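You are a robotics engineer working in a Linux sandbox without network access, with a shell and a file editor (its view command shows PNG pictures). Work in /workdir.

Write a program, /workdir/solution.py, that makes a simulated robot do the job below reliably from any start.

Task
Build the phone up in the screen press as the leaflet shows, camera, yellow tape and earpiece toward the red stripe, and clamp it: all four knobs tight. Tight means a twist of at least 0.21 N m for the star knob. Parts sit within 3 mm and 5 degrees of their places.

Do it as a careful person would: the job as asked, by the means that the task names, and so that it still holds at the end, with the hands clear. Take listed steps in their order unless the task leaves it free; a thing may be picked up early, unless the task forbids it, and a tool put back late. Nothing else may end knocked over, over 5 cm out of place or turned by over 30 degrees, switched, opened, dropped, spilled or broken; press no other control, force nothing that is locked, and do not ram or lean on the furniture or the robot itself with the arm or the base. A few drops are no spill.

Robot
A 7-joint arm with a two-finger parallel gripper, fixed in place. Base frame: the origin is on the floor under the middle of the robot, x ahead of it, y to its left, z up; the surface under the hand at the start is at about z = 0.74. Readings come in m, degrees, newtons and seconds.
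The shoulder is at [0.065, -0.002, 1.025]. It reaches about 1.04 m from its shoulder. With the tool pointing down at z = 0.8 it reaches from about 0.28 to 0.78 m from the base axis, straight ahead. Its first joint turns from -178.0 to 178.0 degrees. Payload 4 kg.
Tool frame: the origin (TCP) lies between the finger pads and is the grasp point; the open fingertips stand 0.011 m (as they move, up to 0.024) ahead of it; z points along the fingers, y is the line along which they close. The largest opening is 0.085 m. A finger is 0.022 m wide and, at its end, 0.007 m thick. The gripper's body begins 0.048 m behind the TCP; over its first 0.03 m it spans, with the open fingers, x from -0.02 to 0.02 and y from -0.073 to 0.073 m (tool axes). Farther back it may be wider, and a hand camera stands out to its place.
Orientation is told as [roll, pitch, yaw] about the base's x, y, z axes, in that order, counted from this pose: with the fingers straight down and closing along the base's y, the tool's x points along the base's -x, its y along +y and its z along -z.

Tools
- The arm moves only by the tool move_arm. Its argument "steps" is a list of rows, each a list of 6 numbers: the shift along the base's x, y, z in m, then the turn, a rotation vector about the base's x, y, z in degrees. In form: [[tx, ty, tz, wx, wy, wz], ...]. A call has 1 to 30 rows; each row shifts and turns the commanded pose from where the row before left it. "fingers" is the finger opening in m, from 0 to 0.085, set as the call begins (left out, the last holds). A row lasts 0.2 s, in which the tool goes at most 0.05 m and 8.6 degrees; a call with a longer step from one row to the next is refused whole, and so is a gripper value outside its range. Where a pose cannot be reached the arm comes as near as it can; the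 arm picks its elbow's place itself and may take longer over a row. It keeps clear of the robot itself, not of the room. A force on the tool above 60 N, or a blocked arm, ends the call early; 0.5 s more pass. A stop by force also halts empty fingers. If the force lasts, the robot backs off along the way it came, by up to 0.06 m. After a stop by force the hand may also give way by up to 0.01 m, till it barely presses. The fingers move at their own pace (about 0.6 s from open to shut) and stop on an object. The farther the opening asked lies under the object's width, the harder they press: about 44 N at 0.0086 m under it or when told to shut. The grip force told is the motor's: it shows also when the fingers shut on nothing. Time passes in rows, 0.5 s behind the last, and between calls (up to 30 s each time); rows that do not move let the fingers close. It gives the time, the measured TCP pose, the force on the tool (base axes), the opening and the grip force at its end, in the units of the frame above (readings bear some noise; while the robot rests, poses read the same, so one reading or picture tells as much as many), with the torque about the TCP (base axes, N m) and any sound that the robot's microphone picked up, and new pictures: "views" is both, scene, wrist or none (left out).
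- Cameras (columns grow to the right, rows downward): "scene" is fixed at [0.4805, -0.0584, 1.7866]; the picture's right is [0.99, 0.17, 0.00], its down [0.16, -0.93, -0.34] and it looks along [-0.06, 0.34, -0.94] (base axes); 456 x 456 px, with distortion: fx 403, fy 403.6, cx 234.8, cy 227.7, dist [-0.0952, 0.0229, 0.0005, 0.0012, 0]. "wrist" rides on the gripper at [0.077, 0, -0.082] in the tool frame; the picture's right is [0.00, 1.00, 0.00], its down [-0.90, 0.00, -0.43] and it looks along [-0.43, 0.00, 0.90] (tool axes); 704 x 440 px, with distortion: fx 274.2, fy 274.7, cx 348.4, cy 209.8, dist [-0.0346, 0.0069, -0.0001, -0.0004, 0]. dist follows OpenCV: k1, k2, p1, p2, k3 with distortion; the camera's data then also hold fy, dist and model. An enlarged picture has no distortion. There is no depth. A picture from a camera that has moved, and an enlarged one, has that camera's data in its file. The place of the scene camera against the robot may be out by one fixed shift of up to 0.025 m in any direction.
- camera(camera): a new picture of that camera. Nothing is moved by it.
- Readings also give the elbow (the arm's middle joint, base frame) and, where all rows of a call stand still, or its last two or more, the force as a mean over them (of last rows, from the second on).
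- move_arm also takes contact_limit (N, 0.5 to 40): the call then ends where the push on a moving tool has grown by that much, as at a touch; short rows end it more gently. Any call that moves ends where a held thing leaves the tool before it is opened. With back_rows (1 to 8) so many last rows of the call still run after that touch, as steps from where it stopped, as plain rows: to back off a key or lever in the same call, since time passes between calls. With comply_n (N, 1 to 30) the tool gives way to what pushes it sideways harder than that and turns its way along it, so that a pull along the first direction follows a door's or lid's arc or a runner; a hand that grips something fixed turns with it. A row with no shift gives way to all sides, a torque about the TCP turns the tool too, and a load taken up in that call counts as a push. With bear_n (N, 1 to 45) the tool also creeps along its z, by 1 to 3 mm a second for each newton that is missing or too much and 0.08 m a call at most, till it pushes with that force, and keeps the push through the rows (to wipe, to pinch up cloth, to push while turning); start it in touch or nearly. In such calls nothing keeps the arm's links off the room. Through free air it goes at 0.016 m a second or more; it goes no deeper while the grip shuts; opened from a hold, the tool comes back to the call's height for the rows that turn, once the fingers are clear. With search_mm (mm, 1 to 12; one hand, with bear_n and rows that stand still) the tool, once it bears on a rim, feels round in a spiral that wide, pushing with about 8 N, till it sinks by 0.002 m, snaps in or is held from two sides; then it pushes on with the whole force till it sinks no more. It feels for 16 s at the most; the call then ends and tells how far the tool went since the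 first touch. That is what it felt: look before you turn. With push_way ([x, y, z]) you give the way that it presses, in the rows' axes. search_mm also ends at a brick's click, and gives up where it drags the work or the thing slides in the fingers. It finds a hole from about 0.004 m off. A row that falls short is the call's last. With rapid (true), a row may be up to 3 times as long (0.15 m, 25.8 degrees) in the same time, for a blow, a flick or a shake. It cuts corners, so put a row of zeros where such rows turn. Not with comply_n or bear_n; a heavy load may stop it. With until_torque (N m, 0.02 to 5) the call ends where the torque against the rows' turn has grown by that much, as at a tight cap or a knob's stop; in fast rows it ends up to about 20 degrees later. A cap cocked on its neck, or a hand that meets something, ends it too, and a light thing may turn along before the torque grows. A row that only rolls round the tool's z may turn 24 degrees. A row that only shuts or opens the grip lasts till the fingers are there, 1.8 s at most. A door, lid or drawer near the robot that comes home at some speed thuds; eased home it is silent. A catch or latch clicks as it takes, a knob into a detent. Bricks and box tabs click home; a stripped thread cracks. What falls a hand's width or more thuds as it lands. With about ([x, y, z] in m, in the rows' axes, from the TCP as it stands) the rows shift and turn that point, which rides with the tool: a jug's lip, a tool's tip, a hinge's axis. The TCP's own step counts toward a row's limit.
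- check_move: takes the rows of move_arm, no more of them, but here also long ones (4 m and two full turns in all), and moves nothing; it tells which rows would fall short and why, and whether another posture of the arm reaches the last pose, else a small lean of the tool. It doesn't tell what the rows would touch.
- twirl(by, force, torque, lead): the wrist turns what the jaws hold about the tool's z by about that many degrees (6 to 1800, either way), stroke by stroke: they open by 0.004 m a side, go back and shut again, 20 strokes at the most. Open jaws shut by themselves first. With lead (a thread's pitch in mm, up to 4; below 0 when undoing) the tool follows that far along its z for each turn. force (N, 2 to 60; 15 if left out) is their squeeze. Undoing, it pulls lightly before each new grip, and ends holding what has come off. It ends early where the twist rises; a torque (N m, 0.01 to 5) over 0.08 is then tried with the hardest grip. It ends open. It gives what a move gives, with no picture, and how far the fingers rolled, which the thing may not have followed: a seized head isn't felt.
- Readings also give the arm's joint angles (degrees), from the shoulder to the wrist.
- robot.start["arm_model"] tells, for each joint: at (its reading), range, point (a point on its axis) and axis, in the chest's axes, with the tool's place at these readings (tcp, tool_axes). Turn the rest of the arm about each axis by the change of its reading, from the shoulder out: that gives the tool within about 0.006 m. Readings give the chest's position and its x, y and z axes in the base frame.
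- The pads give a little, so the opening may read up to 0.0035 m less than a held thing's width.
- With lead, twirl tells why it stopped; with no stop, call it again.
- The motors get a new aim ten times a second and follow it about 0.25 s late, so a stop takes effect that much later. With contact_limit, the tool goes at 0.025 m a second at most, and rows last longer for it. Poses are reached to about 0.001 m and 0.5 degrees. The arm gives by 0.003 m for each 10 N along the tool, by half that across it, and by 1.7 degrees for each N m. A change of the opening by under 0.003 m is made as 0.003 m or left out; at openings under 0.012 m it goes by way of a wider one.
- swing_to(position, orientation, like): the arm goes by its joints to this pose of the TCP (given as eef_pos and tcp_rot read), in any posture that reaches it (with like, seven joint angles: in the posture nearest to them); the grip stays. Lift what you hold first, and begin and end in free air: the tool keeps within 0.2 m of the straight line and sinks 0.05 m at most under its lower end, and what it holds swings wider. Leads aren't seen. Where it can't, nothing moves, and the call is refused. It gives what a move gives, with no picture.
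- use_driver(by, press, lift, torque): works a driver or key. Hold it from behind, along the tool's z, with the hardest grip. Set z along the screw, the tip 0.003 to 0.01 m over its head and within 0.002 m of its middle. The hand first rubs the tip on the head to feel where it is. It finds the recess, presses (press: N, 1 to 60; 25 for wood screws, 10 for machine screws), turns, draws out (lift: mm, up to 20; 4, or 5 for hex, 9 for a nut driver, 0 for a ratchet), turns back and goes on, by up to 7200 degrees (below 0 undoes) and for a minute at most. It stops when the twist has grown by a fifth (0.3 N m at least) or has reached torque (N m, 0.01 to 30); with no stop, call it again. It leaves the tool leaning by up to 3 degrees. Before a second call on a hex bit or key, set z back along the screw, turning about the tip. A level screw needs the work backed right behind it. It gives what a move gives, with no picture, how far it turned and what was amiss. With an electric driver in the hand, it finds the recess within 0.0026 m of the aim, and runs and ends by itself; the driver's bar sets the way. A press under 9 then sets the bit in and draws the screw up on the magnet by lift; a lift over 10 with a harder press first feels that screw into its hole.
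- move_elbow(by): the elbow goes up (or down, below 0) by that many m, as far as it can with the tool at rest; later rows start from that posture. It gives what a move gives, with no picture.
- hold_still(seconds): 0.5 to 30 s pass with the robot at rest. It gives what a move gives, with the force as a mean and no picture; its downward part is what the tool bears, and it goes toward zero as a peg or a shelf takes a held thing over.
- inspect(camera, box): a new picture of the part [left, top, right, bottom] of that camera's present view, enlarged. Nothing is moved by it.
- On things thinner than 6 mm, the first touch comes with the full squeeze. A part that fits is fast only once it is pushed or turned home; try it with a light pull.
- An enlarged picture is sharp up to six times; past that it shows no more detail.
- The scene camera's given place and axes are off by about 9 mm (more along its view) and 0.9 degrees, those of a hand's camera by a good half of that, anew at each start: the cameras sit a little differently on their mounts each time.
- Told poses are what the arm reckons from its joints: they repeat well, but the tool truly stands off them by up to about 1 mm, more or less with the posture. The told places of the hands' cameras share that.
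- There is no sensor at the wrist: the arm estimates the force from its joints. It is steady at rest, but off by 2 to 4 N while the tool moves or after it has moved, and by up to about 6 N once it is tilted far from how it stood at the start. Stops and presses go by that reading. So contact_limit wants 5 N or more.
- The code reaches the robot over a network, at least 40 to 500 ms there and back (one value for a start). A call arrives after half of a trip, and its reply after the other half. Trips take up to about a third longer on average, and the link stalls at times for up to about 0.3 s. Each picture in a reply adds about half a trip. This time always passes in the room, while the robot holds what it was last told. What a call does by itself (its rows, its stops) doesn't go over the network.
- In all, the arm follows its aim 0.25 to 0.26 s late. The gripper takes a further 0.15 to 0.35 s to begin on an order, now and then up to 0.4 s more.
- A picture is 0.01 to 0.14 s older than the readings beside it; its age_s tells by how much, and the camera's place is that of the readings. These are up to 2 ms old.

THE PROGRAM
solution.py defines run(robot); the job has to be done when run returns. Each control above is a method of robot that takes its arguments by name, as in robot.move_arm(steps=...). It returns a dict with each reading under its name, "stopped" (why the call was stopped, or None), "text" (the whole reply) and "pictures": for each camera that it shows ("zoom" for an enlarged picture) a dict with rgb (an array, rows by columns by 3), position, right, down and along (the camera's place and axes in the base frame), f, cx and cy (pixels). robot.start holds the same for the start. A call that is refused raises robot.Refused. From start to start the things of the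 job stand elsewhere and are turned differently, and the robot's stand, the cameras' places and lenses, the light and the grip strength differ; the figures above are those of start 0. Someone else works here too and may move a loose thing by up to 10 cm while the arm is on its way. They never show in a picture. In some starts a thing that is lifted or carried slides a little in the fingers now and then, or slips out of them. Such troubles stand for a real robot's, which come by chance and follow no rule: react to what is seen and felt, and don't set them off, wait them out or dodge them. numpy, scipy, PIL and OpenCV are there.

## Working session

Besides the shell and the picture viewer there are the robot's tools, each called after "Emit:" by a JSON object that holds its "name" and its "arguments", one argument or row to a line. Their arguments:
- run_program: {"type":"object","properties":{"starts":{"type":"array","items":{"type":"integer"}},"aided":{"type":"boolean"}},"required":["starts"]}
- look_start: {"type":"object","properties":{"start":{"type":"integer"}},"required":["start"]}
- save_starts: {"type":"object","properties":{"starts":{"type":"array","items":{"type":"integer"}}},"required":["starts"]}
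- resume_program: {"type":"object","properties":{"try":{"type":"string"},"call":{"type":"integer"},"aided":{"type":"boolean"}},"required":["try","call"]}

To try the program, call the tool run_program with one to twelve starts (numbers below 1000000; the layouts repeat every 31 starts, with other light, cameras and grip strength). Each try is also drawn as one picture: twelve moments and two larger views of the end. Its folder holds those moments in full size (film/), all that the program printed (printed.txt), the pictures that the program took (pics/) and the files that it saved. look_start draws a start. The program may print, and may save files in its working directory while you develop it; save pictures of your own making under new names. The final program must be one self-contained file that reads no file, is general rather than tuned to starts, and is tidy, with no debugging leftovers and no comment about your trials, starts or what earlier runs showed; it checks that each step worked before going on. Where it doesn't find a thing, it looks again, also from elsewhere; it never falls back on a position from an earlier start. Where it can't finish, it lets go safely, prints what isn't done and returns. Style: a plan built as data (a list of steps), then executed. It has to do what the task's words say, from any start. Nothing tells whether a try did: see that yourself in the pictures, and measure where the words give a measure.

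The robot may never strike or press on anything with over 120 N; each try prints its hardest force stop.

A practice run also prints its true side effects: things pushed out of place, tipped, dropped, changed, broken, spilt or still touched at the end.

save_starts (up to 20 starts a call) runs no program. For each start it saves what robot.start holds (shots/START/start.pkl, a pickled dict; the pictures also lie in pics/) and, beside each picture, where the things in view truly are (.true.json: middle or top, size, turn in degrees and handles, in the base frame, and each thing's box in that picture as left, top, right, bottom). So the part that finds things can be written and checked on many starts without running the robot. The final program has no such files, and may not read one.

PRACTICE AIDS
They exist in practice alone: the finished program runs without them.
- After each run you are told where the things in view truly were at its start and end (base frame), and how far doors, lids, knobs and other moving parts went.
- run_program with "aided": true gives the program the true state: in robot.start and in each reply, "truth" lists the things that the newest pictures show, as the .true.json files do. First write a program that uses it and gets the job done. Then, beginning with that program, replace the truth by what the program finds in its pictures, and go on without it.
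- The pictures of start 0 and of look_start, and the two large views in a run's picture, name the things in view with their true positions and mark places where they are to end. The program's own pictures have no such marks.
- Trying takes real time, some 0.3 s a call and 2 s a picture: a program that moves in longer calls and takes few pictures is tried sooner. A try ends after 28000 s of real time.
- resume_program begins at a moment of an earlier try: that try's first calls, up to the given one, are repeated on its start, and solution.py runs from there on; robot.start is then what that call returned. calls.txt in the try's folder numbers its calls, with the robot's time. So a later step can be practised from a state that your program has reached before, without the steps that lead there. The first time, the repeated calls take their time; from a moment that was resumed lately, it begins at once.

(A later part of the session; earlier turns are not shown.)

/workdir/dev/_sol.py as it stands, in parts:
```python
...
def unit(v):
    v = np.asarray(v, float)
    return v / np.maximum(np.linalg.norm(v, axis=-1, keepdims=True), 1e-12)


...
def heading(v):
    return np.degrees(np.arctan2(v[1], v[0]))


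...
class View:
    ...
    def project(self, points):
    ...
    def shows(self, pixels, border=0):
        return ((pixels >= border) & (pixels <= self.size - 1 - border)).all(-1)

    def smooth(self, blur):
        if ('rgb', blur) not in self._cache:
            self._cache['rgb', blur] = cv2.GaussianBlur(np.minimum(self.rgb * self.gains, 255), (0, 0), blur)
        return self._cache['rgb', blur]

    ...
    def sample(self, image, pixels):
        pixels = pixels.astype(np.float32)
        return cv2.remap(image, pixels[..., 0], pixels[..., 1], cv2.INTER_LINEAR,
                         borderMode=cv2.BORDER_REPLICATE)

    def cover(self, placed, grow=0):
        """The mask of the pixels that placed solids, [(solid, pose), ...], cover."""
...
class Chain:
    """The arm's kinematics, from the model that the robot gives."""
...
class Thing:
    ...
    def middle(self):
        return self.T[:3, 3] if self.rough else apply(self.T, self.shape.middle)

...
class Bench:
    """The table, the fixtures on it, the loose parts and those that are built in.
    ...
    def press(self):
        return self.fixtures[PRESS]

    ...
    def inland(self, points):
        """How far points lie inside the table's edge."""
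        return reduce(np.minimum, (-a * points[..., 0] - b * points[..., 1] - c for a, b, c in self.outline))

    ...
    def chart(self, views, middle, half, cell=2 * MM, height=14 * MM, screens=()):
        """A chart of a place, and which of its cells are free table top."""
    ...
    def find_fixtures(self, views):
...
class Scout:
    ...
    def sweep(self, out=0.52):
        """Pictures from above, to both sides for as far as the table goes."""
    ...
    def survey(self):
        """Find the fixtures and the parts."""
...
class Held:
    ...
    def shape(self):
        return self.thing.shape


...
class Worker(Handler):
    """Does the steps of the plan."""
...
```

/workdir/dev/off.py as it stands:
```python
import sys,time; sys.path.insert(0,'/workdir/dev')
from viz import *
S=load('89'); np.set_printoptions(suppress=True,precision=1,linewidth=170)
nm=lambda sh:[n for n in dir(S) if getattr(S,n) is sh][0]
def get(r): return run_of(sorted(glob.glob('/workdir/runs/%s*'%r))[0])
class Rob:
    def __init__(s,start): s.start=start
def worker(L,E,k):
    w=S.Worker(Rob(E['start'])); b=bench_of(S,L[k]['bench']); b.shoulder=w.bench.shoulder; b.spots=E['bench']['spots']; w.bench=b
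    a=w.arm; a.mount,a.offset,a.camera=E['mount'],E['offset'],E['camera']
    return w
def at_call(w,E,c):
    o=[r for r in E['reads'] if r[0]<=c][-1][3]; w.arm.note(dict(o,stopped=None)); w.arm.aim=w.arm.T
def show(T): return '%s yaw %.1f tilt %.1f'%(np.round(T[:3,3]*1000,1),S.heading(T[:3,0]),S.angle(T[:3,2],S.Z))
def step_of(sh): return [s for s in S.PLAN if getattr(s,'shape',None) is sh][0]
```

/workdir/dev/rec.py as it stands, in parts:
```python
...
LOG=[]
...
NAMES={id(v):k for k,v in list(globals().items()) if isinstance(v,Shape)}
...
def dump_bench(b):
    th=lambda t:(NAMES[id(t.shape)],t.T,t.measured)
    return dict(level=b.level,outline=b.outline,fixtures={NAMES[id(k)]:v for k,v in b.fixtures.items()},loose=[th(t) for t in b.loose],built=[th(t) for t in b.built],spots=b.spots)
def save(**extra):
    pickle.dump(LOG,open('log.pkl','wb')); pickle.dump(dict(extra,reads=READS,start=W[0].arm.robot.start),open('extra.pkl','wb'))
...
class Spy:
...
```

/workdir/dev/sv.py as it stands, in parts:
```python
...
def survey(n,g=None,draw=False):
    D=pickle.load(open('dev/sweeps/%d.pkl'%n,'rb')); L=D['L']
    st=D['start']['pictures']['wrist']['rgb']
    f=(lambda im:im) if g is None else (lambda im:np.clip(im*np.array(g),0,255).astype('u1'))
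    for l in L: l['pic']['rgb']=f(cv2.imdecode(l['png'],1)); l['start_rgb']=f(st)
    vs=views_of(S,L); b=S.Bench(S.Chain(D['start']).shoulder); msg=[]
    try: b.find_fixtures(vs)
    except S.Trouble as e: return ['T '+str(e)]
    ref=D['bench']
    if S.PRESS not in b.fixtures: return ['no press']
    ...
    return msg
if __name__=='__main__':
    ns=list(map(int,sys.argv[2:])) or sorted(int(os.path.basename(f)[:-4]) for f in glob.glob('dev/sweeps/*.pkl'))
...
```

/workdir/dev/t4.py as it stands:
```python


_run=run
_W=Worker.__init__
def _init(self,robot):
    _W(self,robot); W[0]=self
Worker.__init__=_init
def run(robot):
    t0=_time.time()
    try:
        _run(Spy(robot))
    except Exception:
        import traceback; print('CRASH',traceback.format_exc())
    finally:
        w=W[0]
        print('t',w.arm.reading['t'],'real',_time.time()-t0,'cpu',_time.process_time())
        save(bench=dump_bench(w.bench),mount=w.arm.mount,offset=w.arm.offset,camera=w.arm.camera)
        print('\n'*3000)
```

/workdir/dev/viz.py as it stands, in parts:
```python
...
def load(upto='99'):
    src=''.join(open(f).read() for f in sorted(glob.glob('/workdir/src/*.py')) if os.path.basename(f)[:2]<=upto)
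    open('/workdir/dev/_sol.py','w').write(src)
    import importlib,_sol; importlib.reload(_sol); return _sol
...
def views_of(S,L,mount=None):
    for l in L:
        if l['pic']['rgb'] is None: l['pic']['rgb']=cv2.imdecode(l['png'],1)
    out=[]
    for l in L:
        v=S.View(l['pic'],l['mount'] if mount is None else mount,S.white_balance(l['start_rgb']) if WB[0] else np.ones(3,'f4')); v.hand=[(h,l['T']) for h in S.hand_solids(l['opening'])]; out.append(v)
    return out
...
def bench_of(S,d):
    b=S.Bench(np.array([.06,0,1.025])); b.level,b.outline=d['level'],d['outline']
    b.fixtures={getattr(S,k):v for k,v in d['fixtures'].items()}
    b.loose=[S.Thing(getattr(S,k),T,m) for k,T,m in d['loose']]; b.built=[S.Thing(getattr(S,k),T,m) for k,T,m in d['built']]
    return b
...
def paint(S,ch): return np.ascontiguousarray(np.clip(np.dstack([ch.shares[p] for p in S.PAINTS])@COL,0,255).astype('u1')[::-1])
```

```bash
cd /workdir; cat src/75_choose.py src/80_work.py
```

```text
# ---------------------------------------------------------------- choosing a grip

APPROACH, STEEPEST = 0.035, 53
WIDE_PLAY, NARROW_PLAY, CLOSE_PLAY = 12 * MM, 6 * MM, 4 * MM


@dataclass
class Move:
    """How a part is picked up, and where it goes: by way of a `gate` to its seat, or down again to be gripped anew."""
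    grip: np.ndarray
    width: float
    play: float
    goal: np.ndarray
    gate: np.ndarray = None

    @property
    def final(self):
        return self.gate is not None


def shallow(shape, grip, width):
    """Whether a grip catches so little of a flat part that the fingertips have to bear on what is beside it."""
    way = grip[:3, 2].round()
    return shape in FLAT_PARTS and ((apply(grip, fingertip(width) * Z) - shape.points) @ way).max() < 4.5 * MM


def squeeze(shape, width):
    """How far under a part's width the fingers are sent. A stop held by two corners pops out of a hard grip."""
    return 3.2 * MM if shape is STOP and width > 25 * MM else 9 * MM


def headroom(T, openings, obstacles):
    """How far a tool pose must be raised for the hand to be clear of the obstacles."""
    points = apply(T, np.vstack([hand_skin(opening) for opening in openings]))
    lifts = np.arange(0, 20, 0.5) * MM
    return next((by for by in lifts if clearance(points + by * Z, obstacles, MM) > 0.7 * MM), np.inf)


class Chooser:
    """Chooses the move that takes a measured part nearest to its seat."""

    def __init__(self, chain, bench, thing, step):
        self.chain, self.bench, self.thing, self.step = chain, bench, thing, step
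        self.firm, self.movable = bench.firm(thing), bench.movable(thing)
        self.spots = bench.bare_spots(thing)

    def reached(self, T, way):
        return all(self.chain.posture(shifted(T, share * way), 1) is not None for share in (0, 1))

    @staticmethod
    def swept(T, width, play, way):
        opened = apply(T, hand_skin(width + play))
        return np.vstack([apply(T, hand_skin(width))] + [opened + share * way for share in (0, 0.25, 0.5, 1)])

    def picking(self, grip, width):
        """What it costs to pick the part up by a grip, and how far to open; None if it cannot be done."""
        T = self.thing.T @ grip
        way, options = -APPROACH * T[:3, 2], []
        failed = sum(4 for other in self.bench.failed_grips if np.less(apart(T, other), (0.012, 20)).all())
        if self.reached(T, way):
            plays = [CLOSE_PLAY] if shallow(self.thing.shape, grip, width) else [WIDE_PLAY, NARROW_PLAY]
            for cost, play in enumerate(plays):
                points = self.swept(T, width, play, way)
                if clearance(points, self.firm, 2 * MM) > 0.9 * MM:
                    crowded = 2 - clearance(points, self.movable, 2 * MM) / MM
                    options.append((cost / 2 + failed + crowded, play))
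                    if crowded < 0.01:
                        break
        return min(options, default=None)

    def gate(self, goal, grip):
        """Where the part waits on its way to a seat, or None. The phone's parts stay low and pass between the studs."""
        shape, press = self.thing.shape, self.bench.press
        if shape not in PHONE_PARTS:
            return shifted(goal, (self.step.entry + 18) * MM * Z)
        near = np.sign(apply(inv(press), self.thing.middle)[0]) * (0.05 + shape.points[:, 0].max())
        for gate in (pose(goal[:3, :3], apply(press, [x, 0, 0.033])) for x in (near, -near)):
            joints = self.chain.posture(gate @ grip, 1)
            if joints is not None and np.abs(joints - self.chain.posture(goal @ grip)).max() < 60:
                return gate

    def seating(self, grip, width):
        """A seat for the part, turned so that the hand can set it in by this grip, and its gate; or None.

        The far bar goes in first, so that the other need not be carried over it.
        """
        places = self.bench.vacant(self.step)
        if self.thing.shape is BAR:
            places = [max(places, key=lambda place: gap(place[:3, 3], self.thing.middle))]
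        goals = [place @ flat(0, 0, 0, yaw) for place in places for yaw in self.step.yaws]
        goals = [goal for goal in goals if self.reached(goal @ grip, 0.05 * Z)]
        for goal in sorted(goals, key=lambda goal: np.abs(self.chain.posture(goal @ grip)[4:7:2]).sum()):
            T, gate = goal @ grip, self.gate(goal, grip)
            if self.thing.shape in FLAT_PARTS:
                free = headroom(T, (width, width + NARROW_PLAY), self.firm) < min(self.step.entry + 9, 15) * MM
            else:
                points = self.swept(T, width, NARROW_PLAY, 0.03 * Z)
                free = clearance(points, self.firm + self.movable, 2 * MM) > 1.2 * MM
            if free and gate is not None:
                return goal, gate

    def resting(self, grip, width, up, height):
        """A pose over a bare spot, with this direction up, that the hand can let the part go in, or None.

        The part lies crosswise to the arm there, since the hand leans best to its sides.
        """
        shape, R = self.thing.shape, aligning(up, Z)
        across = heading(R @ (Z if abs(up[2]) < 0.93 else grip[:3, 2]))
        for spot, side in product(self.spots, (90, -90, 65, -65)):
            turned = turn(Z, heading(spot - self.bench.shoulder) + side - across) @ R
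            goal = pose(turned, np.r_[(spot - turned @ shape.middle)[:2], spot[2] + height])
            way = -APPROACH * (goal @ grip)[:3, 2]
            if self.reached(goal @ grip, way):
                points = np.vstack([self.swept(goal @ grip, width, NARROW_PLAY, way),
                                    apply(goal, part_skin(shape)) + 2 * MM * Z])
                if clearance(points, self.firm + self.movable, 2 * MM) > 0.9 * MM:
                    return goal, None

    def candidates(self, grips):
        """Rows of a cost, a grip's index, the part's direction that is to be up and its height when let go."""
        shape, T = self.thing.shape, self.thing.T
        floor = min(self.bench.ground(self.thing.middle + 0.015 * way) for way in (X, -X, Y, -Y))
        usable = np.flatnonzero((grips.leans(T[2, :3]) < STEEPEST)
                                & (grips.lowest(T[2, :3], NARROW_PLAY) > floor - T[2, 3] + 0.9 * MM))
        grips = grips[usable]
        base = grips.weakness + (grips.leans(T[2, :3]) / 30) ** 2
        final = grips.leans(Z) < self.step.lean
        if shape is KNOB:
            final &= np.linalg.norm(grips.poses[:, :2, 3], axis=1) < 0.5 * MM
        rows = [np.c_[base + (grips.leans(Z) / 15) ** 2, usable, np.zeros((len(usable), 4))][final]]
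        now = rest_of(shape, T)[1] if shape in RESTS else 0
        for up, count, tumble, margin in set_downs(shape) if shape in RESTS else ():
            touching = -(shape.points @ up).min()
            height = np.maximum(touching, 1.5 * MM - grips.lowest(up, NARROW_PLAY))
            fall = (height - touching) / MM
            risk = (tumble / 25) ** 2 + fall / 3 + np.maximum(12 + 2 * fall - margin, 0)
            idle = (count >= now > 0) * (1 + len(self.bench.set_downs))
            cost = base + (grips.leans(up) / 30) ** 2 + risk + 8 * (1 + count + idle)
            for axis, before in self.bench.set_downs:
                cost = cost + 4 * (np.abs(grips.poses[:, :3, 1] @ axis) > 0.9) * (angle(up, before) < 15)
            good = (grips.leans(up) < STEEPEST) & (fall < 6)
            rows.append(np.c_[cost, usable, np.tile(up, (len(usable), 1)), height][good])
        rows = np.vstack(rows)
        return rows[rows[:, 0].argsort()]

    def choose(self):
        """The best move, or None if the part cannot be gripped where it lies."""
        grips, picks, misses = grips_of(self.thing.shape), {}, Counter()
        least, best = np.inf, None
        for cost, k, *up, height in self.candidates(grips):
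            k, final = int(k), not any(up)
            if cost >= least or (best and len(picks) > 2500):
                break
            if k not in picks:
                picks[k] = self.picking(grips.poses[k], grips.widths[k])
            if picks[k] and cost + picks[k][0] < least and misses[k] < 6:
                grip, width = grips.poses[k], grips.widths[k]
                end = self.seating(grip, width) if final else self.resting(grip, width, np.array(up), height)
                misses[k] += not end
                if end:
                    least, best = cost + picks[k][0], Move(grip, width, picks[k][1], *end)
        return best


# ---------------------------------------------------------------- picking up and setting in

YIELD, FREE_TWIST = 0.3 * MM, 0.08


@dataclass
class Held:
    """A part in the fingers: its pose in the tool's frame, and the tool's pose where it was picked up."""
    thing: Thing
    T: np.ndarray
    width: float
    source: np.ndarray

    @property
    def shape(self):
        return self.thing.shape


class Handler(Finder):
    """Picks parts up and puts them down."""

    def pick(self, thing, move):
        """Grip a measured part and lift it."""
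        arm, bench, shape = self.arm, self.bench, thing.shape
        arm.fingers(move.width + move.play)
        self.travel(thing.T @ move.grip @ pose(p=-APPROACH * Z))
        prior = belief(thing.T, (2, 2, 0.03), (0.03, 0.03, 0.03 if shape is SPACER else 2))
        result = locate(shape, thing.T, [self.close_up(thing)], 4, prior, bench.bodies(thing))
        if result.score < 0.4 or apart(result.T, thing.T)[0] > 3 * MM:
            thing.measured = False
            raise Trouble('the part is not where it was')
        thing.T = result.T
        T = thing.T @ move.grip
        arm.line(T @ pose(p=-10 * MM * Z), 0.01, contact_limit=10)
        arm.line(T, 2 * MM, contact_limit=8)
        if apart(arm.T, T)[0] > 2 * MM:
            arm.line(T @ pose(p=-APPROACH * Z))
            raise Trouble('the fingers met something on their way to the part')
        if shallow(shape, move.grip, move.width):
            arm.shift(-3.5 * MM * Z, 0.5 * MM, contact_limit=5)
        arm.fingers(move.width - squeeze(shape, move.width))
        off = difference(inv(arm.T) @ thing.T, inv(move.grip)) * [1, 0, 1, 0, 1, 0]
        self.held = Held(thing, nudged(inv(move.grip), off), move.width, arm.T)
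        bench.loose.remove(thing)
        self.regard(True)
        if not arm.shift(0.012 * Z, 0.004, contact_limit=20):
            raise Trouble('the part is stuck')
        arm.shift(0.018 * Z, 0.01)
        thing.tries = 0

    def regard(self, fresh=False):
        """Measure how the part sits in the fingers.

        One picture shows well where a part is across the line of sight, but poorly how far off
        it is. So its height is taken as it was, unless it has slid, and then it has slid downward.
        """
        arm, held = self.arm, self.held
        if abs(arm.opening - held.width + 1.5 * MM) > 3.5 * MM or arm.reading['gripper_force'] < 3:
            raise Slip('the part is not in the fingers')
        arm.rest()
        shape, large = SQUASHED_PAD if held.shape is PAD else held.shape, held.shape in FLAT_PARTS
        views, others = [arm.zoom(apply(arm.T @ held.T, shape.points), 0.012)], self.bench.bodies()
        T, across = arm.T @ held.T, arm.T[:3, 1]
        ahead = unit(np.cross(across, Z))
        axes = np.column_stack([ahead, across, np.cross(ahead, across)])

        def near(start, spread, prior):
            prior, yaws = (spinning(prior), SPINS[KNOB] - 30) if shape is KNOB else (prior, (0,))
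            return locate(shape, start, views, spread, prior, others, yaws, axes.T[:2])

        result = near(T, 4, belief(T, (3, 1, 0.03), (0.15, 0.1, 1) if large else (0.3, 0.7, 0.7), axes))
        moved = not fresh and abs((result.T - T)[:3, 3] @ ahead) > 1 * MM
        if moved or result.score < 0.6:
            prior = belief(T, (2 if large else 0.3, 1, 5), (1, 15, 2), axes)
            slides = [*product((0, -4, -8, 4), (0, -7, 7)), *product([0], (22, -22, 40, -40))]
            starts = [nudged(T, np.r_[axes[:, 2] * sunk * MM, across * np.radians(tip)]) for sunk, tip in slides]
            slid = best_of(near(start, 6, prior) for start in starts)
            if slid.score > result.score + (-0.1 if moved else 0.15):
                result = slid
        if result.score > 0.42:
            held.T = inv(arm.T) @ result.T
        if result.score <= 0.42 or angle(held.T[:3, 2], (inv(held.source) @ held.thing.T)[:3, 2]) > 25:
            raise Trouble('the part does not sit in the fingers as it should')
        return result

    def let_go(self, way=None):
        arm, held = self.arm, self.held
        held.thing.T, self.held = arm.T @ held.T, None
        arm.fingers(max(held.width + NARROW_PLAY, arm.opening))
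        arm.shift(-APPROACH * arm.T[:3, 2] if way is None else way, 0.008)

    def lay_down(self, T):
        """Lower the hand to a pose, or till the part touches, and leave the part there to be measured anew."""
        arm, thing = self.arm, self.held.thing
        arm.line(shifted(T, 9 * MM * Z), 0.005, contact_limit=10)
        arm.line(T, 1 * MM, contact_limit=5)
        self.let_go()
        if thing.shape in SMALL_PARTS:
            thing.T, thing.measured, thing.doubt = pose(p=thing.middle), False, -1.0
        self.bench.loose.append(thing)

    def set_down(self, goal):
        """Put the held part on a bare spot."""
        self.travel(shifted(goal @ inv(self.held.T), 0.02 * Z))
        self.regard()
        self.lay_down(goal @ inv(self.held.T))

    def put_back(self):
        """Return the held part to where it was picked up."""
        arm, source = self.arm, self.held.source
        arm.shift(Z * max(self.bench.level + 0.115 - arm.T[2, 3], 0), 0.01)
        self.travel(shifted(source, 0.03 * Z))
        self.lay_down(source)

    def drag(self, thing, way, spin=0.0):
        """Press on a part with the shut fingers and draw it along."""
        arm, obstacles = self.arm, self.bench.firm(thing)
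        top = np.r_[thing.middle[:2], apply(thing.T, thing.shape.points)[:, 2].max()]
        if thing.shape in FLAT_PARTS:
            top = thing.middle + Z / (2 * np.abs(thing.T[2, :3]) / np.ptp(thing.shape.points, axis=0)).max()
        out, options = self.outward(top), []
        for lean, yaw, ahead in product((0, 15, -15, 30), range(0, 360, 30), (0, 6 * MM)):
            R = turn(np.cross(out, Z), lean) @ turn(Z, yaw + heading(self.bench.press[:3, 0])) @ DOWN
            T = pose(R, top + ahead * unit(way) - R[:, 2] * fingertip(0) + Z * 8 * MM * abs(np.sin(np.radians(lean))))
            stops = [shifted(T, by) for by in (0.05 * Z, 0 * Z, way / 2, way)]
            postures = [arm.chain.posture(stop, 1) for stop in stops]
            if all(joints is not None for joints in postures):
                room = clearance(np.vstack([apply(stop, hand_skin(0)) for stop in stops]), obstacles, 4 * MM)
                cost = (ahead / 6 - room) / MM + abs(lean) / 15 + np.abs(postures[0] - arm.joints).max() / 200
                options += [(cost, len(options), T)] * bool(room > 0)
        if not options:
            raise Trouble('the hand has no room at the part')
        T = min(options)[2]
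        arm.fingers(0)
        self.travel(shifted(T, 0.05 * Z))
        arm.line(shifted(T, 4 * MM * Z), 0.01, contact_limit=8)
        arm.line(shifted(T, -6 * MM * Z), 1 * MM, contact_limit=5)
        end = nudged(arm.aim, np.r_[way, 0, 0, np.radians(spin)])
        arm.rows(rows_between(arm.aim, end, np.linalg.norm(way) / 14, 1) + [REST] * 2, bear_n=6)
        arm.shift(0.05 * Z, 0.008)

    def dislodge(self, thing, step):
        """Draw a part that cannot be gripped to a better place; a flat part to one where it can."""
        start, ways = thing.T, self.bench.ways_out(thing)

        def frees(way):
            thing.T = shifted(start, way)
            return Chooser(self.arm.chain, self.bench, thing, step).choose()

        way = next(filter(frees, ways if thing.shape in FLAT_PARTS else ()), ways[0])
        thing.T = start
        self.drag(thing, way)
        self.bench.loose.remove(thing)
        thing.T = shifted(start, way)
        self.look_after(thing)

    def look_after(self, thing):
        """Look where a part has got to that has left the fingers."""
        bench, place = self.bench, apply(thing.T, thing.shape.middle)
        if thing.shape in FLAT_PARTS:
            thing.T, thing.measured, thing.doubt = flat(*place[:2], bench.ground(place), yaw_of(thing.T)), False, -1.0
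            bench.loose.append(thing)
        else:
            self.look_at(np.r_[place[:2], bench.level], (0.28, 0.24))
            views = [self.arm.picture()]
            bench.refresh(views, place, 0.22)
            bench.find_strays(thing.shape, views)


# ---------------------------------------------------------------- setting parts in

class Worker(Handler):
    """Does the steps of the plan."""

    def sight(self, guide):
        """The pose of the press or of a part built in, as the camera sees it from here."""
        view = self.arm.zoom(apply(guide.T, guide.shape.points))
        others = [(solid, thing.T) for thing in self.bench.built if thing is not guide for solid in thing.solids]
        others += placed(self.held.shape, self.arm.T @ self.held.T) if self.held else []
        result = fit(guide.shape, guide.T, [view], (2.5, 1.5, 0.8, 0.5),
                     belief(guide.T, (1, 1, 0.2), (0.05, 0.05, 0.3)), others)
        return result.T if result.score > 0.5 else guide.T

    def bring(self, move):
        """Carry the held part over its seat."""
        self.travel(move.gate @ inv(self.held.T))
        if self.held.shape in PHONE_PARTS:
            self.regard()
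            self.arm.line(shifted(move.goal, Z * (move.gate - move.goal)[2, 3]) @ inv(self.held.T), 0.015)

    def line_up(self, step, goal):
        """Hold the part right over its seat; tells the tool's pose at the seat and how high it must stay over that."""
        arm, bench, held, guide = self.arm, self.bench, self.held, self.bench.guide(step)
        for count in range(6):
            self.regard()
            goal = step.nearest(goal, arm.T @ held.T)
            T = self.sight(guide) @ inv(guide.T) @ goal @ inv(held.T)
            drop = step.thread * MM
            if held.shape in FLAT_PARTS:
                drop = headroom(T, (arm.opening, held.width + NARROW_PLAY), bench.firm())
            if drop == np.inf:
                raise Trouble('the hand has no room at the seat')
            over = shifted(T, max((step.entry + 3.5) * MM, drop) * Z)
            within = (0.4 + 0.1 * count) * step.margin * MM
            if count and arm.misses(over) < within and abs((over - arm.T)[2, 3]) < 1.5 * MM:
                break
            arm.settle(over, 0.35 * step.margin * MM)
        return T, drop

    def lower(self, level, push):
        """Sink to a level in short steps, giving way to a sloping rim; tells how far over it the hand was held up."""
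        arm, give = self.arm, push * YIELD
        while True:
            lag = arm.T[:3, 3] - arm.aim[:3, 3]
            left = arm.aim[2, 3] - level + give
            if lag[2] > max(give, 2 * MM):
                arm.rest()
                lag = arm.T[:3, 3] - arm.aim[:3, 3]
            if lag[2] > max(give, 2 * MM) or left < 1 * MM:
                return arm.T[2, 3] - level
            aside = lag * [1, 1, 0] * (lag[2] > 1.2 * MM)
            if not arm.shift(aside - min(left, 2.5 * MM) * Z, 1.3 * MM):
                return arm.T[2, 3] - level

    def set_in(self, step, goal):
        """Lower the held part into its seat and let it go."""
        arm, held = self.arm, self.held
        for _ in range(4):
            T, drop = self.line_up(step, goal)
            level, allowed = T[2, 3] + drop, max(0.4 * (step.entry * MM - drop), 2.5 * MM)
            push = step.push if drop <= step.thread * MM else 0
            if self.lower(level, push) > allowed and held.shape not in PHONE_PARTS:
                arm.rows([REST] * 3, bear_n=10, search_mm=3)
                self.lower(level, push)
            self.regard()
            if (arm.T @ held.T - goal)[2, 3] - drop < allowed:
                break
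            arm.shift(Z * (T[2, 3] + (step.entry + 8) * MM - arm.aim[2, 3]), 0.004)
        else:
            raise Trouble('the part does not go into its seat')
        if step.thread:
            held.thing.wound = self.twirl(step.thread / 2 / LEAD * 360, FREE_TWIST)[1]
        self.let_go(0.04 * Z)

    def twirl(self, degrees, torque):
        """Screw a knob down; tells whether the twist rose to the torque, and how far the fingers rolled."""
        arm, rolled = self.arm, 0.0
        for _ in range(4):
            by = float(min(degrees - rolled, 1800))
            reading = arm.note(arm.robot.twirl(by=by, force=15, torque=torque, lead=LEAD))
            arm.aim = arm.T
            rolled += abs(reading.get('fingers rolled', degrees))
            if reading['stopped'] or rolled > degrees - 100:
                break
        return 'twist' in str(reading['stopped']), rolled

    def measure(self, thing, step, goal, views):
        """The fit of a part that was let go over its seat. A flat part may ride on a rim."""
        shape = thing.shape
        starts = [goal] if shape is not KNOB else [shifted(goal, lift * MM * Z) for lift in (1, 4, 7)]
        for way in np.r_[goal[:3, :2].T, -goal[:3, :2].T] if shape in PHONE_PARTS else ():
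            slope = step.entry * MM / np.ptp(apply(goal, shape.points) @ way)
            starts.append(nudged(goal, np.r_[way * 2 * MM + Z * step.entry * MM / 2, np.cross(way, Z) * slope]))
        prior = belief(goal, (3, 3, 3), (5, 5, 60 if shape is KNOB else 3))
        others, yaws = self.bench.bodies(thing), SPINS[KNOB] if shape is KNOB else (0,)
        return max((locate(shape, T, views, 2.5, prior, others, yaws) for T in starts), key=lambda result: result.trust)

    def inspect(self, thing, step, goal):
        """Look at a part from a few sides; tells whether it sits in its seat, or None if it is not seen there."""
        bench, shape, views = self.bench, thing.shape, []
        for count in range(1, 5):
            if count > 1:
                self.look_at(apply(goal, shape.middle), (0.19, 0.23), views)
            press = self.sight(Thing(PRESS, bench.press))
            views.append(self.arm.zoom(apply(goal, shape.points), 0.012))
            views[-1].T = bench.press @ inv(press) @ views[-1].T
            if count > 1:
                result = self.measure(thing, step, goal, views)
                if result.trust > 0.5 and step.holds(goal, result.T):
                    thing.T = shifted(step.nearest(goal, result.T), (result.T - goal)[:3, 3] * [1, 1, shape is KNOB])
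                    return True
                if result.trust > 0.5 and count > 2:
                    thing.T = result.T
                    return False

    def check(self, thing, step, goal):
        """See to it that a part sits in its seat, and list it as built in."""
        bench, thing.T = self.bench, goal
        bench.built.append(thing)
        seated = self.inspect(thing, step, goal)
        for _ in range(4):
            if seated is False and step.thread and gap(thing.T[:3, 3], goal[:3, 3]) < 3 * MM:
                self.turn_knob(thing, 720, FREE_TWIST)
                seated = self.inspect(thing, step, goal)
        if seated:
            return bench.set_downs.clear()
        bench.built.remove(thing)
        if seated is None:
            self.look_after(thing)
        else:
            bench.loose.append(thing)
        raise Trouble('the part does not sit in its seat')

    def coax(self, thing, step, goal):
        """Draw a flat part that rides on a rim into its seat."""
        if not step.holds(goal, thing.T):
            d = difference(goal, thing.T)
            self.drag(thing, (d[:3] + unit(d[:3] * [1, 1, 0]) * 1.5 * MM) * [1, 1, 0], np.degrees(d[5]))
        self.bench.loose.remove(thing)
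        self.check(thing, step, goal)

    def carry(self, thing, step, move):
        """Make a move, and see where the part ends."""
        self.bench.failed_grips.append(thing.T @ move.grip)
        try:
            self.pick(thing, move)
            if move.final:
                self.bring(move)
                self.set_in(step, move.goal)
            else:
                self.bench.set_downs.append((move.grip[:3, 1], move.goal[2, :3]))
                self.set_down(step.nearest(move.goal, move.goal @ move.grip @ self.held.T))
        except Slip:
            if self.held:
                self.let_go(0.05 * Z)
            if not move.final or gap(thing.T[:3, 3], move.goal[:3, 3]) > 0.015:
                self.look_after(thing)
                raise
        self.bench.failed_grips.pop()
        if move.final:
            self.check(thing, step, move.goal)

    def advance(self, step):
        """Take one part of a step to its seat, or to where it can be gripped better."""
        thing = self.find(step.shape)
        thing.tries += 1
        if thing.tries > 12:
            raise Hopeless('the part cannot be got hold of')
        goal = step.nearest(self.bench.vacant(step)[0], thing.T)
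        slides = thing.shape is not PAD and thing.tries < 6 and np.less(apart(thing.T, goal), (0.045, 20)).all()
        if thing.shape in PHONE_PARTS and (slides or step.holds(goal, thing.T)):
            return self.coax(thing, step, goal)
        move = thing.tries != 8 and Chooser(self.arm.chain, self.bench, thing, step).choose()
        return self.carry(thing, step, move) if move else self.dislodge(thing, step)

    def free_hand(self):
        if self.held:
            thing = self.held.thing
            try:
                self.put_back()
            except Slip:
                self.let_go(0.05 * Z)
                self.look_after(thing)

    def fit_parts(self, step):
        for _ in range(8 + 8 * len(step.seats)):
            try:
                self.free_hand()
                self.advance(step)
            except Hopeless:
                raise
            except Trouble as trouble:
                print(f'{step.name}: {trouble}; trying again')
            if not self.bench.vacant(step):
                return
        raise Trouble('too many tries')

    def turn_knob(self, knob, degrees, torque):
        """Turn a knob that sits on its stud; tells whether it held against the torque."""
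        arm, R = self.arm, turn(Z, heading(self.outward(knob.middle)) - 90) @ DOWN
        T = pose(R, apply(knob.T, [0, 0, 5 * MM + fingertip(0.0285)]))
        arm.fingers(0.042)
        self.travel(shifted(T, 0.03 * Z))
        arm.line(T, 0.005, contact_limit=10)
        if apart(arm.T, T)[0] > 3 * MM:
            arm.shift(0.03 * Z)
            raise Trouble('the fingers met something on their way to the knob')
        held, rolled = self.twirl(degrees, torque)
        left = knob.T[2, 3] - (self.bench.press @ KNOBS.seats[0])[2, 3]
        knob.T, knob.wound = shifted(knob.T, -Z * min(rolled / 360 * LEAD * MM, left)), knob.wound + rolled
        arm.shift(0.03 * Z, 0.01)
        return held and rolled < 35

    def free_turn(self, knob, goal, step):
        """How far a knob can be run down freely. The count of its turns is trusted if the pictures bear it out."""
        seen, counted = (knob.T - goal)[2, 3] / MM, step.knobs.thread - knob.wound / 360 * LEAD
        left = counted if abs(counted - seen) < 0.75 else seen - 0.45
        return max(left - step.gap, 0) / LEAD * 360

    def clamp(self, step):
        bench = self.bench
        seats = [bench.press @ step.knobs.seats[k] for k in (0, 2, 1, 3)]
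        knobs = [min(bench.built, key=lambda thing: (thing.shape is not KNOB, apart(thing.T, T)[0])) for T in seats]
        for torque in step.torques:
            turns = [step.turn + self.free_turn(knob, T, step) for knob, T in zip(knobs, seats)]
            try:
                if all([self.turn_knob(knob, degrees, torque) for knob, degrees in zip(knobs, turns)]):
                    break
            except Trouble as trouble:
                print(f'{step.name}: {trouble}; trying again')
        else:
            raise Trouble('the knobs do not get tight')
        if not all(self.inspect(knob, replace(step.knobs, thread=0), T) for knob, T in zip(knobs, seats)):
            raise Trouble('a knob is tight, but not seen to bear on its spacer')

    def do(self, step):
        {Surveying: self.take_stock, Fitting: self.fit_parts, Clamping: self.clamp}[type(step)](step)

    def take_stock(self, step):
        for left in range(step.tries - 1, -1, -1):
            try:
                return self.survey()
            except Trouble as trouble:
                if not left:
                    raise
                print(f'{step.name}: {trouble}; trying again')

    def retire(self):
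        """Put down what is held and take the hand clear."""
        try:
            self.free_hand()
            self.travel(self.aloft(heading(self.outward(self.arm.T[:3, 3])), 0.45))
        except (Trouble, self.arm.robot.Refused) as trouble:
            print(f'going clear: {trouble}')
            if self.held:
                self.lay_down(shifted(self.arm.T, Z * (self.bench.level + 0.03 - self.arm.T[2, 3])))
            self.arm.shift(0.08 * Z, 0.01, contact_limit=10)
```

```bash
cd /workdir; cat > dev/mont.py <<'EOF'
import cv2,numpy as np
def mont(ims,path,cols):
    h=max(i.shape[0] for i in ims); w=max(i.shape[1] for i in ims)
    ims=[np.pad(i,((0,h-i.shape[0]),(0,w-i.shape[1]),(0,0))) for i in ims]
    while len(ims)%cols: ims.append(np.zeros((h,w,3),'u1'))
    cv2.imwrite(path,np.vstack([np.hstack(ims[k:k+cols]) for k in range(0,len(ims),cols)])[...,::-1])
EOF
cat > dev/t13.py <<'EOF'

def run(robot):
    w=Worker(Spy(robot))
    try:
        w.survey(); n=len(LOG)
        print([(NAMES[id(t.shape)],np.round(t.middle[:2]*1e3),round(t.doubt,2)) for t in w.bench.loose])
        for out in (0.52,0.64,0.42): w.sweep(out); print(out,len(LOG))
    except Exception:
        import traceback; print('CRASH',traceback.format_exc())
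    finally:
        save(bench=dump_bench(w.bench),mount=w.arm.mount,offset=w.arm.offset,camera=w.arm.camera); print('\n'*3000)
EOF
cat dev/build.sh; python3 - <<'EOF'
import pickle
D=pickle.load(open('/workdir/dev/sweeps/3.pkl','rb')); print(D.keys(), len(D['L']), D['L'][0].keys())
EOF
dev/build.sh dev/rec.py dev/t4.py dev/t13.py
```

```text
#!/bin/bash
cd /workdir; cat src/*.py "$@" > solution.py; python3 -m py_compile solution.py && wc -l solution.py
dict_keys(['L', 'cal', 'bench', 'mount', 'start']) 9 dict_keys(['pic', 'png', 'T', 'opening', 'mount', 'tag', 't', 'call', 'bench', 'held', 'start_rgb'])
2589 solution.py
```

Emit:
{"name": "run_program", "arguments": {
  "starts": [25]
}}

```text
start 25: the program ran to its end; ended at 221 s after 141 calls; force stops 0; side effects: none; picture: runs/069_start25/film.png
truly, at the start (base frame, m): gold phone housing middle [0.33, 0.522, 0.76], turned -97.0 degrees; blue logic board middle [0.377, 0.665, 0.758], turned -97.0 degrees; flat phone battery middle [0.486, 0.652, 0.758], turned -97.0 degrees; new phone screen middle [0.419, 0.512, 0.758], turned -97.0 degrees; orange pressure pad middle [0.509, 0.501, 0.76], turned -97.0 degrees; blue corner stop middle [0.396, 0.132, 0.746], turned 134.0 degrees; blue corner stop middle [0.288, -0.146, 0.759], turned -73.0 degrees; blue corner stop middle [0.477, -0.022, 0.759], turned -110.0 degrees; blue corner stop middle [0.457, -0.179, 0.751], turned -113.0 degrees; clamp bar middle [0.475, 0.093, 0.761], turned -90.0 degrees; clamp bar middle [0.475, 0.037, 0.761], turned -90.0 degrees; yellow spacer middle [0.549, 0.257, 0.745], turned 26.0 degrees; yellow spacer middle [0.32, 0.304, 0.745], turned -67.0 degrees; yellow spacer middle [0.338, -0.216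, 0.745], turned -81.0 degrees; yellow spacer middle [0.283, 0.215, 0.745], turned -68.0 degrees; star knob middle [0.258, -0.067, 0.75], turned 31.0 degrees
truly, at the end (base frame, m): gold phone housing middle [0.33, 0.522, 0.76], turned -97.0 degrees; blue logic board middle [0.377, 0.665, 0.758], turned -97.0 degrees; flat phone battery middle [0.486, 0.652, 0.758], turned -97.0 degrees; new phone screen middle [0.419, 0.512, 0.758], turned -97.0 degrees; orange pressure pad middle [0.509, 0.501, 0.76], turned -97.0 degrees; blue corner stop middle [0.396, 0.132, 0.746], turned 134.0 degrees; blue corner stop middle [0.288, -0.146, 0.759], turned -73.0 degrees; blue corner stop middle [0.477, -0.022, 0.759], turned -110.0 degrees; blue corner stop middle [0.457, -0.179, 0.751], turned -113.0 degrees; clamp bar middle [0.475, 0.093, 0.761], turned -90.0 degrees; clamp bar middle [0.475, 0.037, 0.761], turned -90.0 degrees; yellow spacer middle [0.549, 0.257, 0.745], turned 26.0 degrees; yellow spacer middle [0.32, 0.304, 0.745], turned -67.0 degrees; yellow spacer middle [0.338, -0.216, 0.745], turned -81.0 degrees; yellow spacer middle [0.283, 0.215, 0.745], turned -68.0 degrees; star knob middle [0.258, -0.067, 0.75], turned 31.0 degrees
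```

```bash
cd /workdir; dev/build.sh >/dev/null; grep -v '^$' runs/069_start25/printed.txt | cut -c1-900; cat > dev/q1.py <<'EOF'
import sys; sys.path.insert(0,'dev')
from off import *
L,E=get('069'); vs=views_of(S,L,E['mount'])
print([(k,l['tag']) for k,l in enumerate(L)])
b=bench_of(S,E['bench']); b.shoulder=S.Chain(E['start']).shoulder
n=[k for k,l in enumerate(L) if l['tag']=='calibrate'][0]
ch,free=b.chart(vs[:n],b.shoulder+[.3,.2,0],0.8,0.0015)
im=paint(S,ch); im[~free[::-1]]//=2
print(b.shoulder,b.inland(np.array([.258,-.067,.75])))
cv2.imwrite('dev/m.png',im[...,::-1])
D=dict(L=[dict(l,pic=dict(l['pic'],rgb=None)) for l in L[:n]],cal=None,bench=E['bench'],mount=E['mount'],start=E['start']); pickle.dump(D,open('dev/sweeps/25.pkl','wb'))
EOF
python3 dev/q1.py
```

```text
 calibrate #48 p15 [439.4 268.9 758.6] yaw -89.7 tilt 0.0
[('HOUSING', array([330., 521.]), 0.0), ('BOARD', array([375., 665.]), 0.0), ('BATTERY', array([487., 653.]), 0.0), ('SCREEN', array([418., 512.]), 0.0), ('PAD', array([510., 502.]), 0.0), ('BAR', array([470.,  90.]), 0.0), ('BAR', array([470.,  34.]), 0.0), ('STOP', array([ 457., -181.]), np.float64(0.11)), ('STOP', array([397., 133.]), np.float64(0.11)), ('STOP', array([ 283., -147.]), np.float64(0.16)), ('STOP', array([473., -24.]), np.float64(0.23)), ('KNOB', array([ 444., -250.]), np.float64(0.05)), ('KNOB', array([687.,  17.]), np.float64(0.05)), ('KNOB', array([530., -75.]), np.float64(0.05)), ('KNOB', array([821., 571.]), np.float64(0.55)), ('SPACER', array([547., 256.]), np.float64(0.05)), ('SPACER', array([320., 304.]), np.float64(0.07)), ('SPACER', array([285., 215.]), np.float64(0.1)), ('SPACER', array([ 339., -218.]), np.float64(0.13))]
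0.52 25
0.64 36
0.42 47
[(0, 'sweep'), (1, 'sweep'), (2, 'sweep'), (3, 'sweep'), (4, 'sweep'), (5, 'sweep'), (6, 'sweep'), (7, 'sweep'), (8, 'sweep'), (9, 'calibrate'), (10, 'calibrate'), (11, 'calibrate'), (12, 'calibrate'), (13, 'calibrate'), (14, 'calibrate'), (15, 'calibrate'), (16, 'sweep'), (17, 'sweep'), (18, 'sweep'), (19, 'sweep'), (20, 'sweep'), (21, 'sweep'), (22, 'sweep'), (23, 'sweep'), (24, 'sweep'), (25, 'sweep'), (26, 'sweep'), (27, 'sweep'), (28, 'sweep'), (29, 'sweep'), (30, 'sweep'), (31, 'sweep'), (32, 'sweep'), (33, 'sweep'), (34, 'sweep'), (35, 'sweep'), (36, 'sweep'), (37, 'sweep'), (38, 'sweep'), (39, 'sweep'), (40, 'sweep'), (41, 'sweep'), (42, 'sweep'), (43, 'sweep'), (44, 'sweep'), (45, 'sweep'), (46, 'sweep')]
[0.1 0.  1. ] 0.06611792028427527
```

View /workdir/dev/m.png

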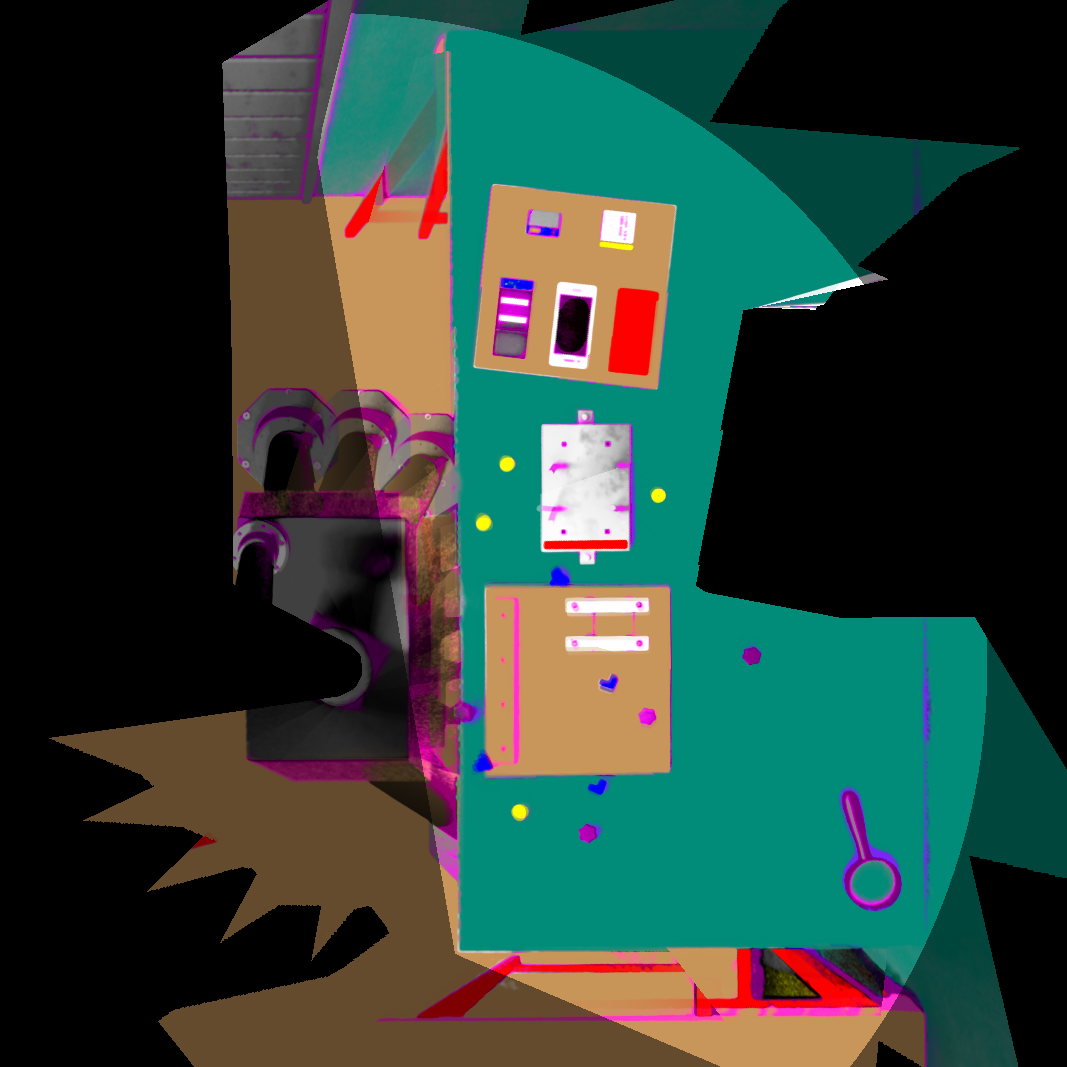

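```bash
cd /workdir; cat > dev/q2.py <<'EOF'
import sys; sys.path.insert(0,'dev')
from off import *
ims=[]
def loadsw(n):
    D=pickle.load(open('dev/sweeps/%d.pkl'%n,'rb')); L=D['L']; st=D['start']['pictures']['wrist']['rgb']
    for l in L: l['pic']['rgb']=cv2.imdecode(l['png'],1); l['start_rgb']=st
    return D,views_of(S,L,D['mount'] if D['bench'] else None)
def ortho(vs,mid,half,cell):
    t=np.arange(-half,half,cell); P=mid+np.stack(np.meshgrid(t,t,[0.]),-1)[:,:,0]
    tot=np.zeros(P.shape,'f4'); W=np.zeros(P.shape[:2],'f4')
    for v in vs:
        px=v.project(P); r=S.unit(P-v.eye); seen=v.shows(px,2)&(v.sample(np.float32(v.cover(v.hand,5)),px)==0)&(r@v.T[:3,2]>0.4)
        w=np.float32(seen*r[...,2]**20); tot+=v.sample(v.smooth(0.7),px)*w[...,None]; W+=w
    return P,np.ascontiguousarray(np.uint8(np.clip(tot/np.maximum(W,1e-20)[...,None],0,255)))
if __name__=='__main__':
  for n in map(int,sys.argv[1:]):
    D,vs=loadsw(n); b=S.Bench(S.Chain(D['start']).shoulder)
    b.find_fixtures(vs)
    P,im=ortho(vs,np.r_[b.shoulder[:2]+[.3,.1],.74],1.05,0.005)
    ins=np.uint8(b.inland(P)>0); im[(ins>0)&(cv2.erode(ins,None)==0)]=(255,0,0)
    d=np.linalg.norm((P-b.shoulder)[...,:2],axis=-1); im[abs(d-.8)<.002]=(255,255,0); im[d<.02]=(255,255,0)
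    im=np.ascontiguousarray(im[::-1]); cv2.putText(im,'%d p%.0f l%.0f'%(n,S.heading(b.press[:3,0]),S.heading(b.fixtures[S.LEAFLET][:3,0])),(5,15),0,.5,(255,255,255)); ims.append(im)
  mont(ims,'dev/m.png',4)
EOF
python3 dev/q2.py 0 1 2 3 4 5 6 7 8 9 10 11 12 13 14 15 16 17 18 25
```

```text
(no output)
```

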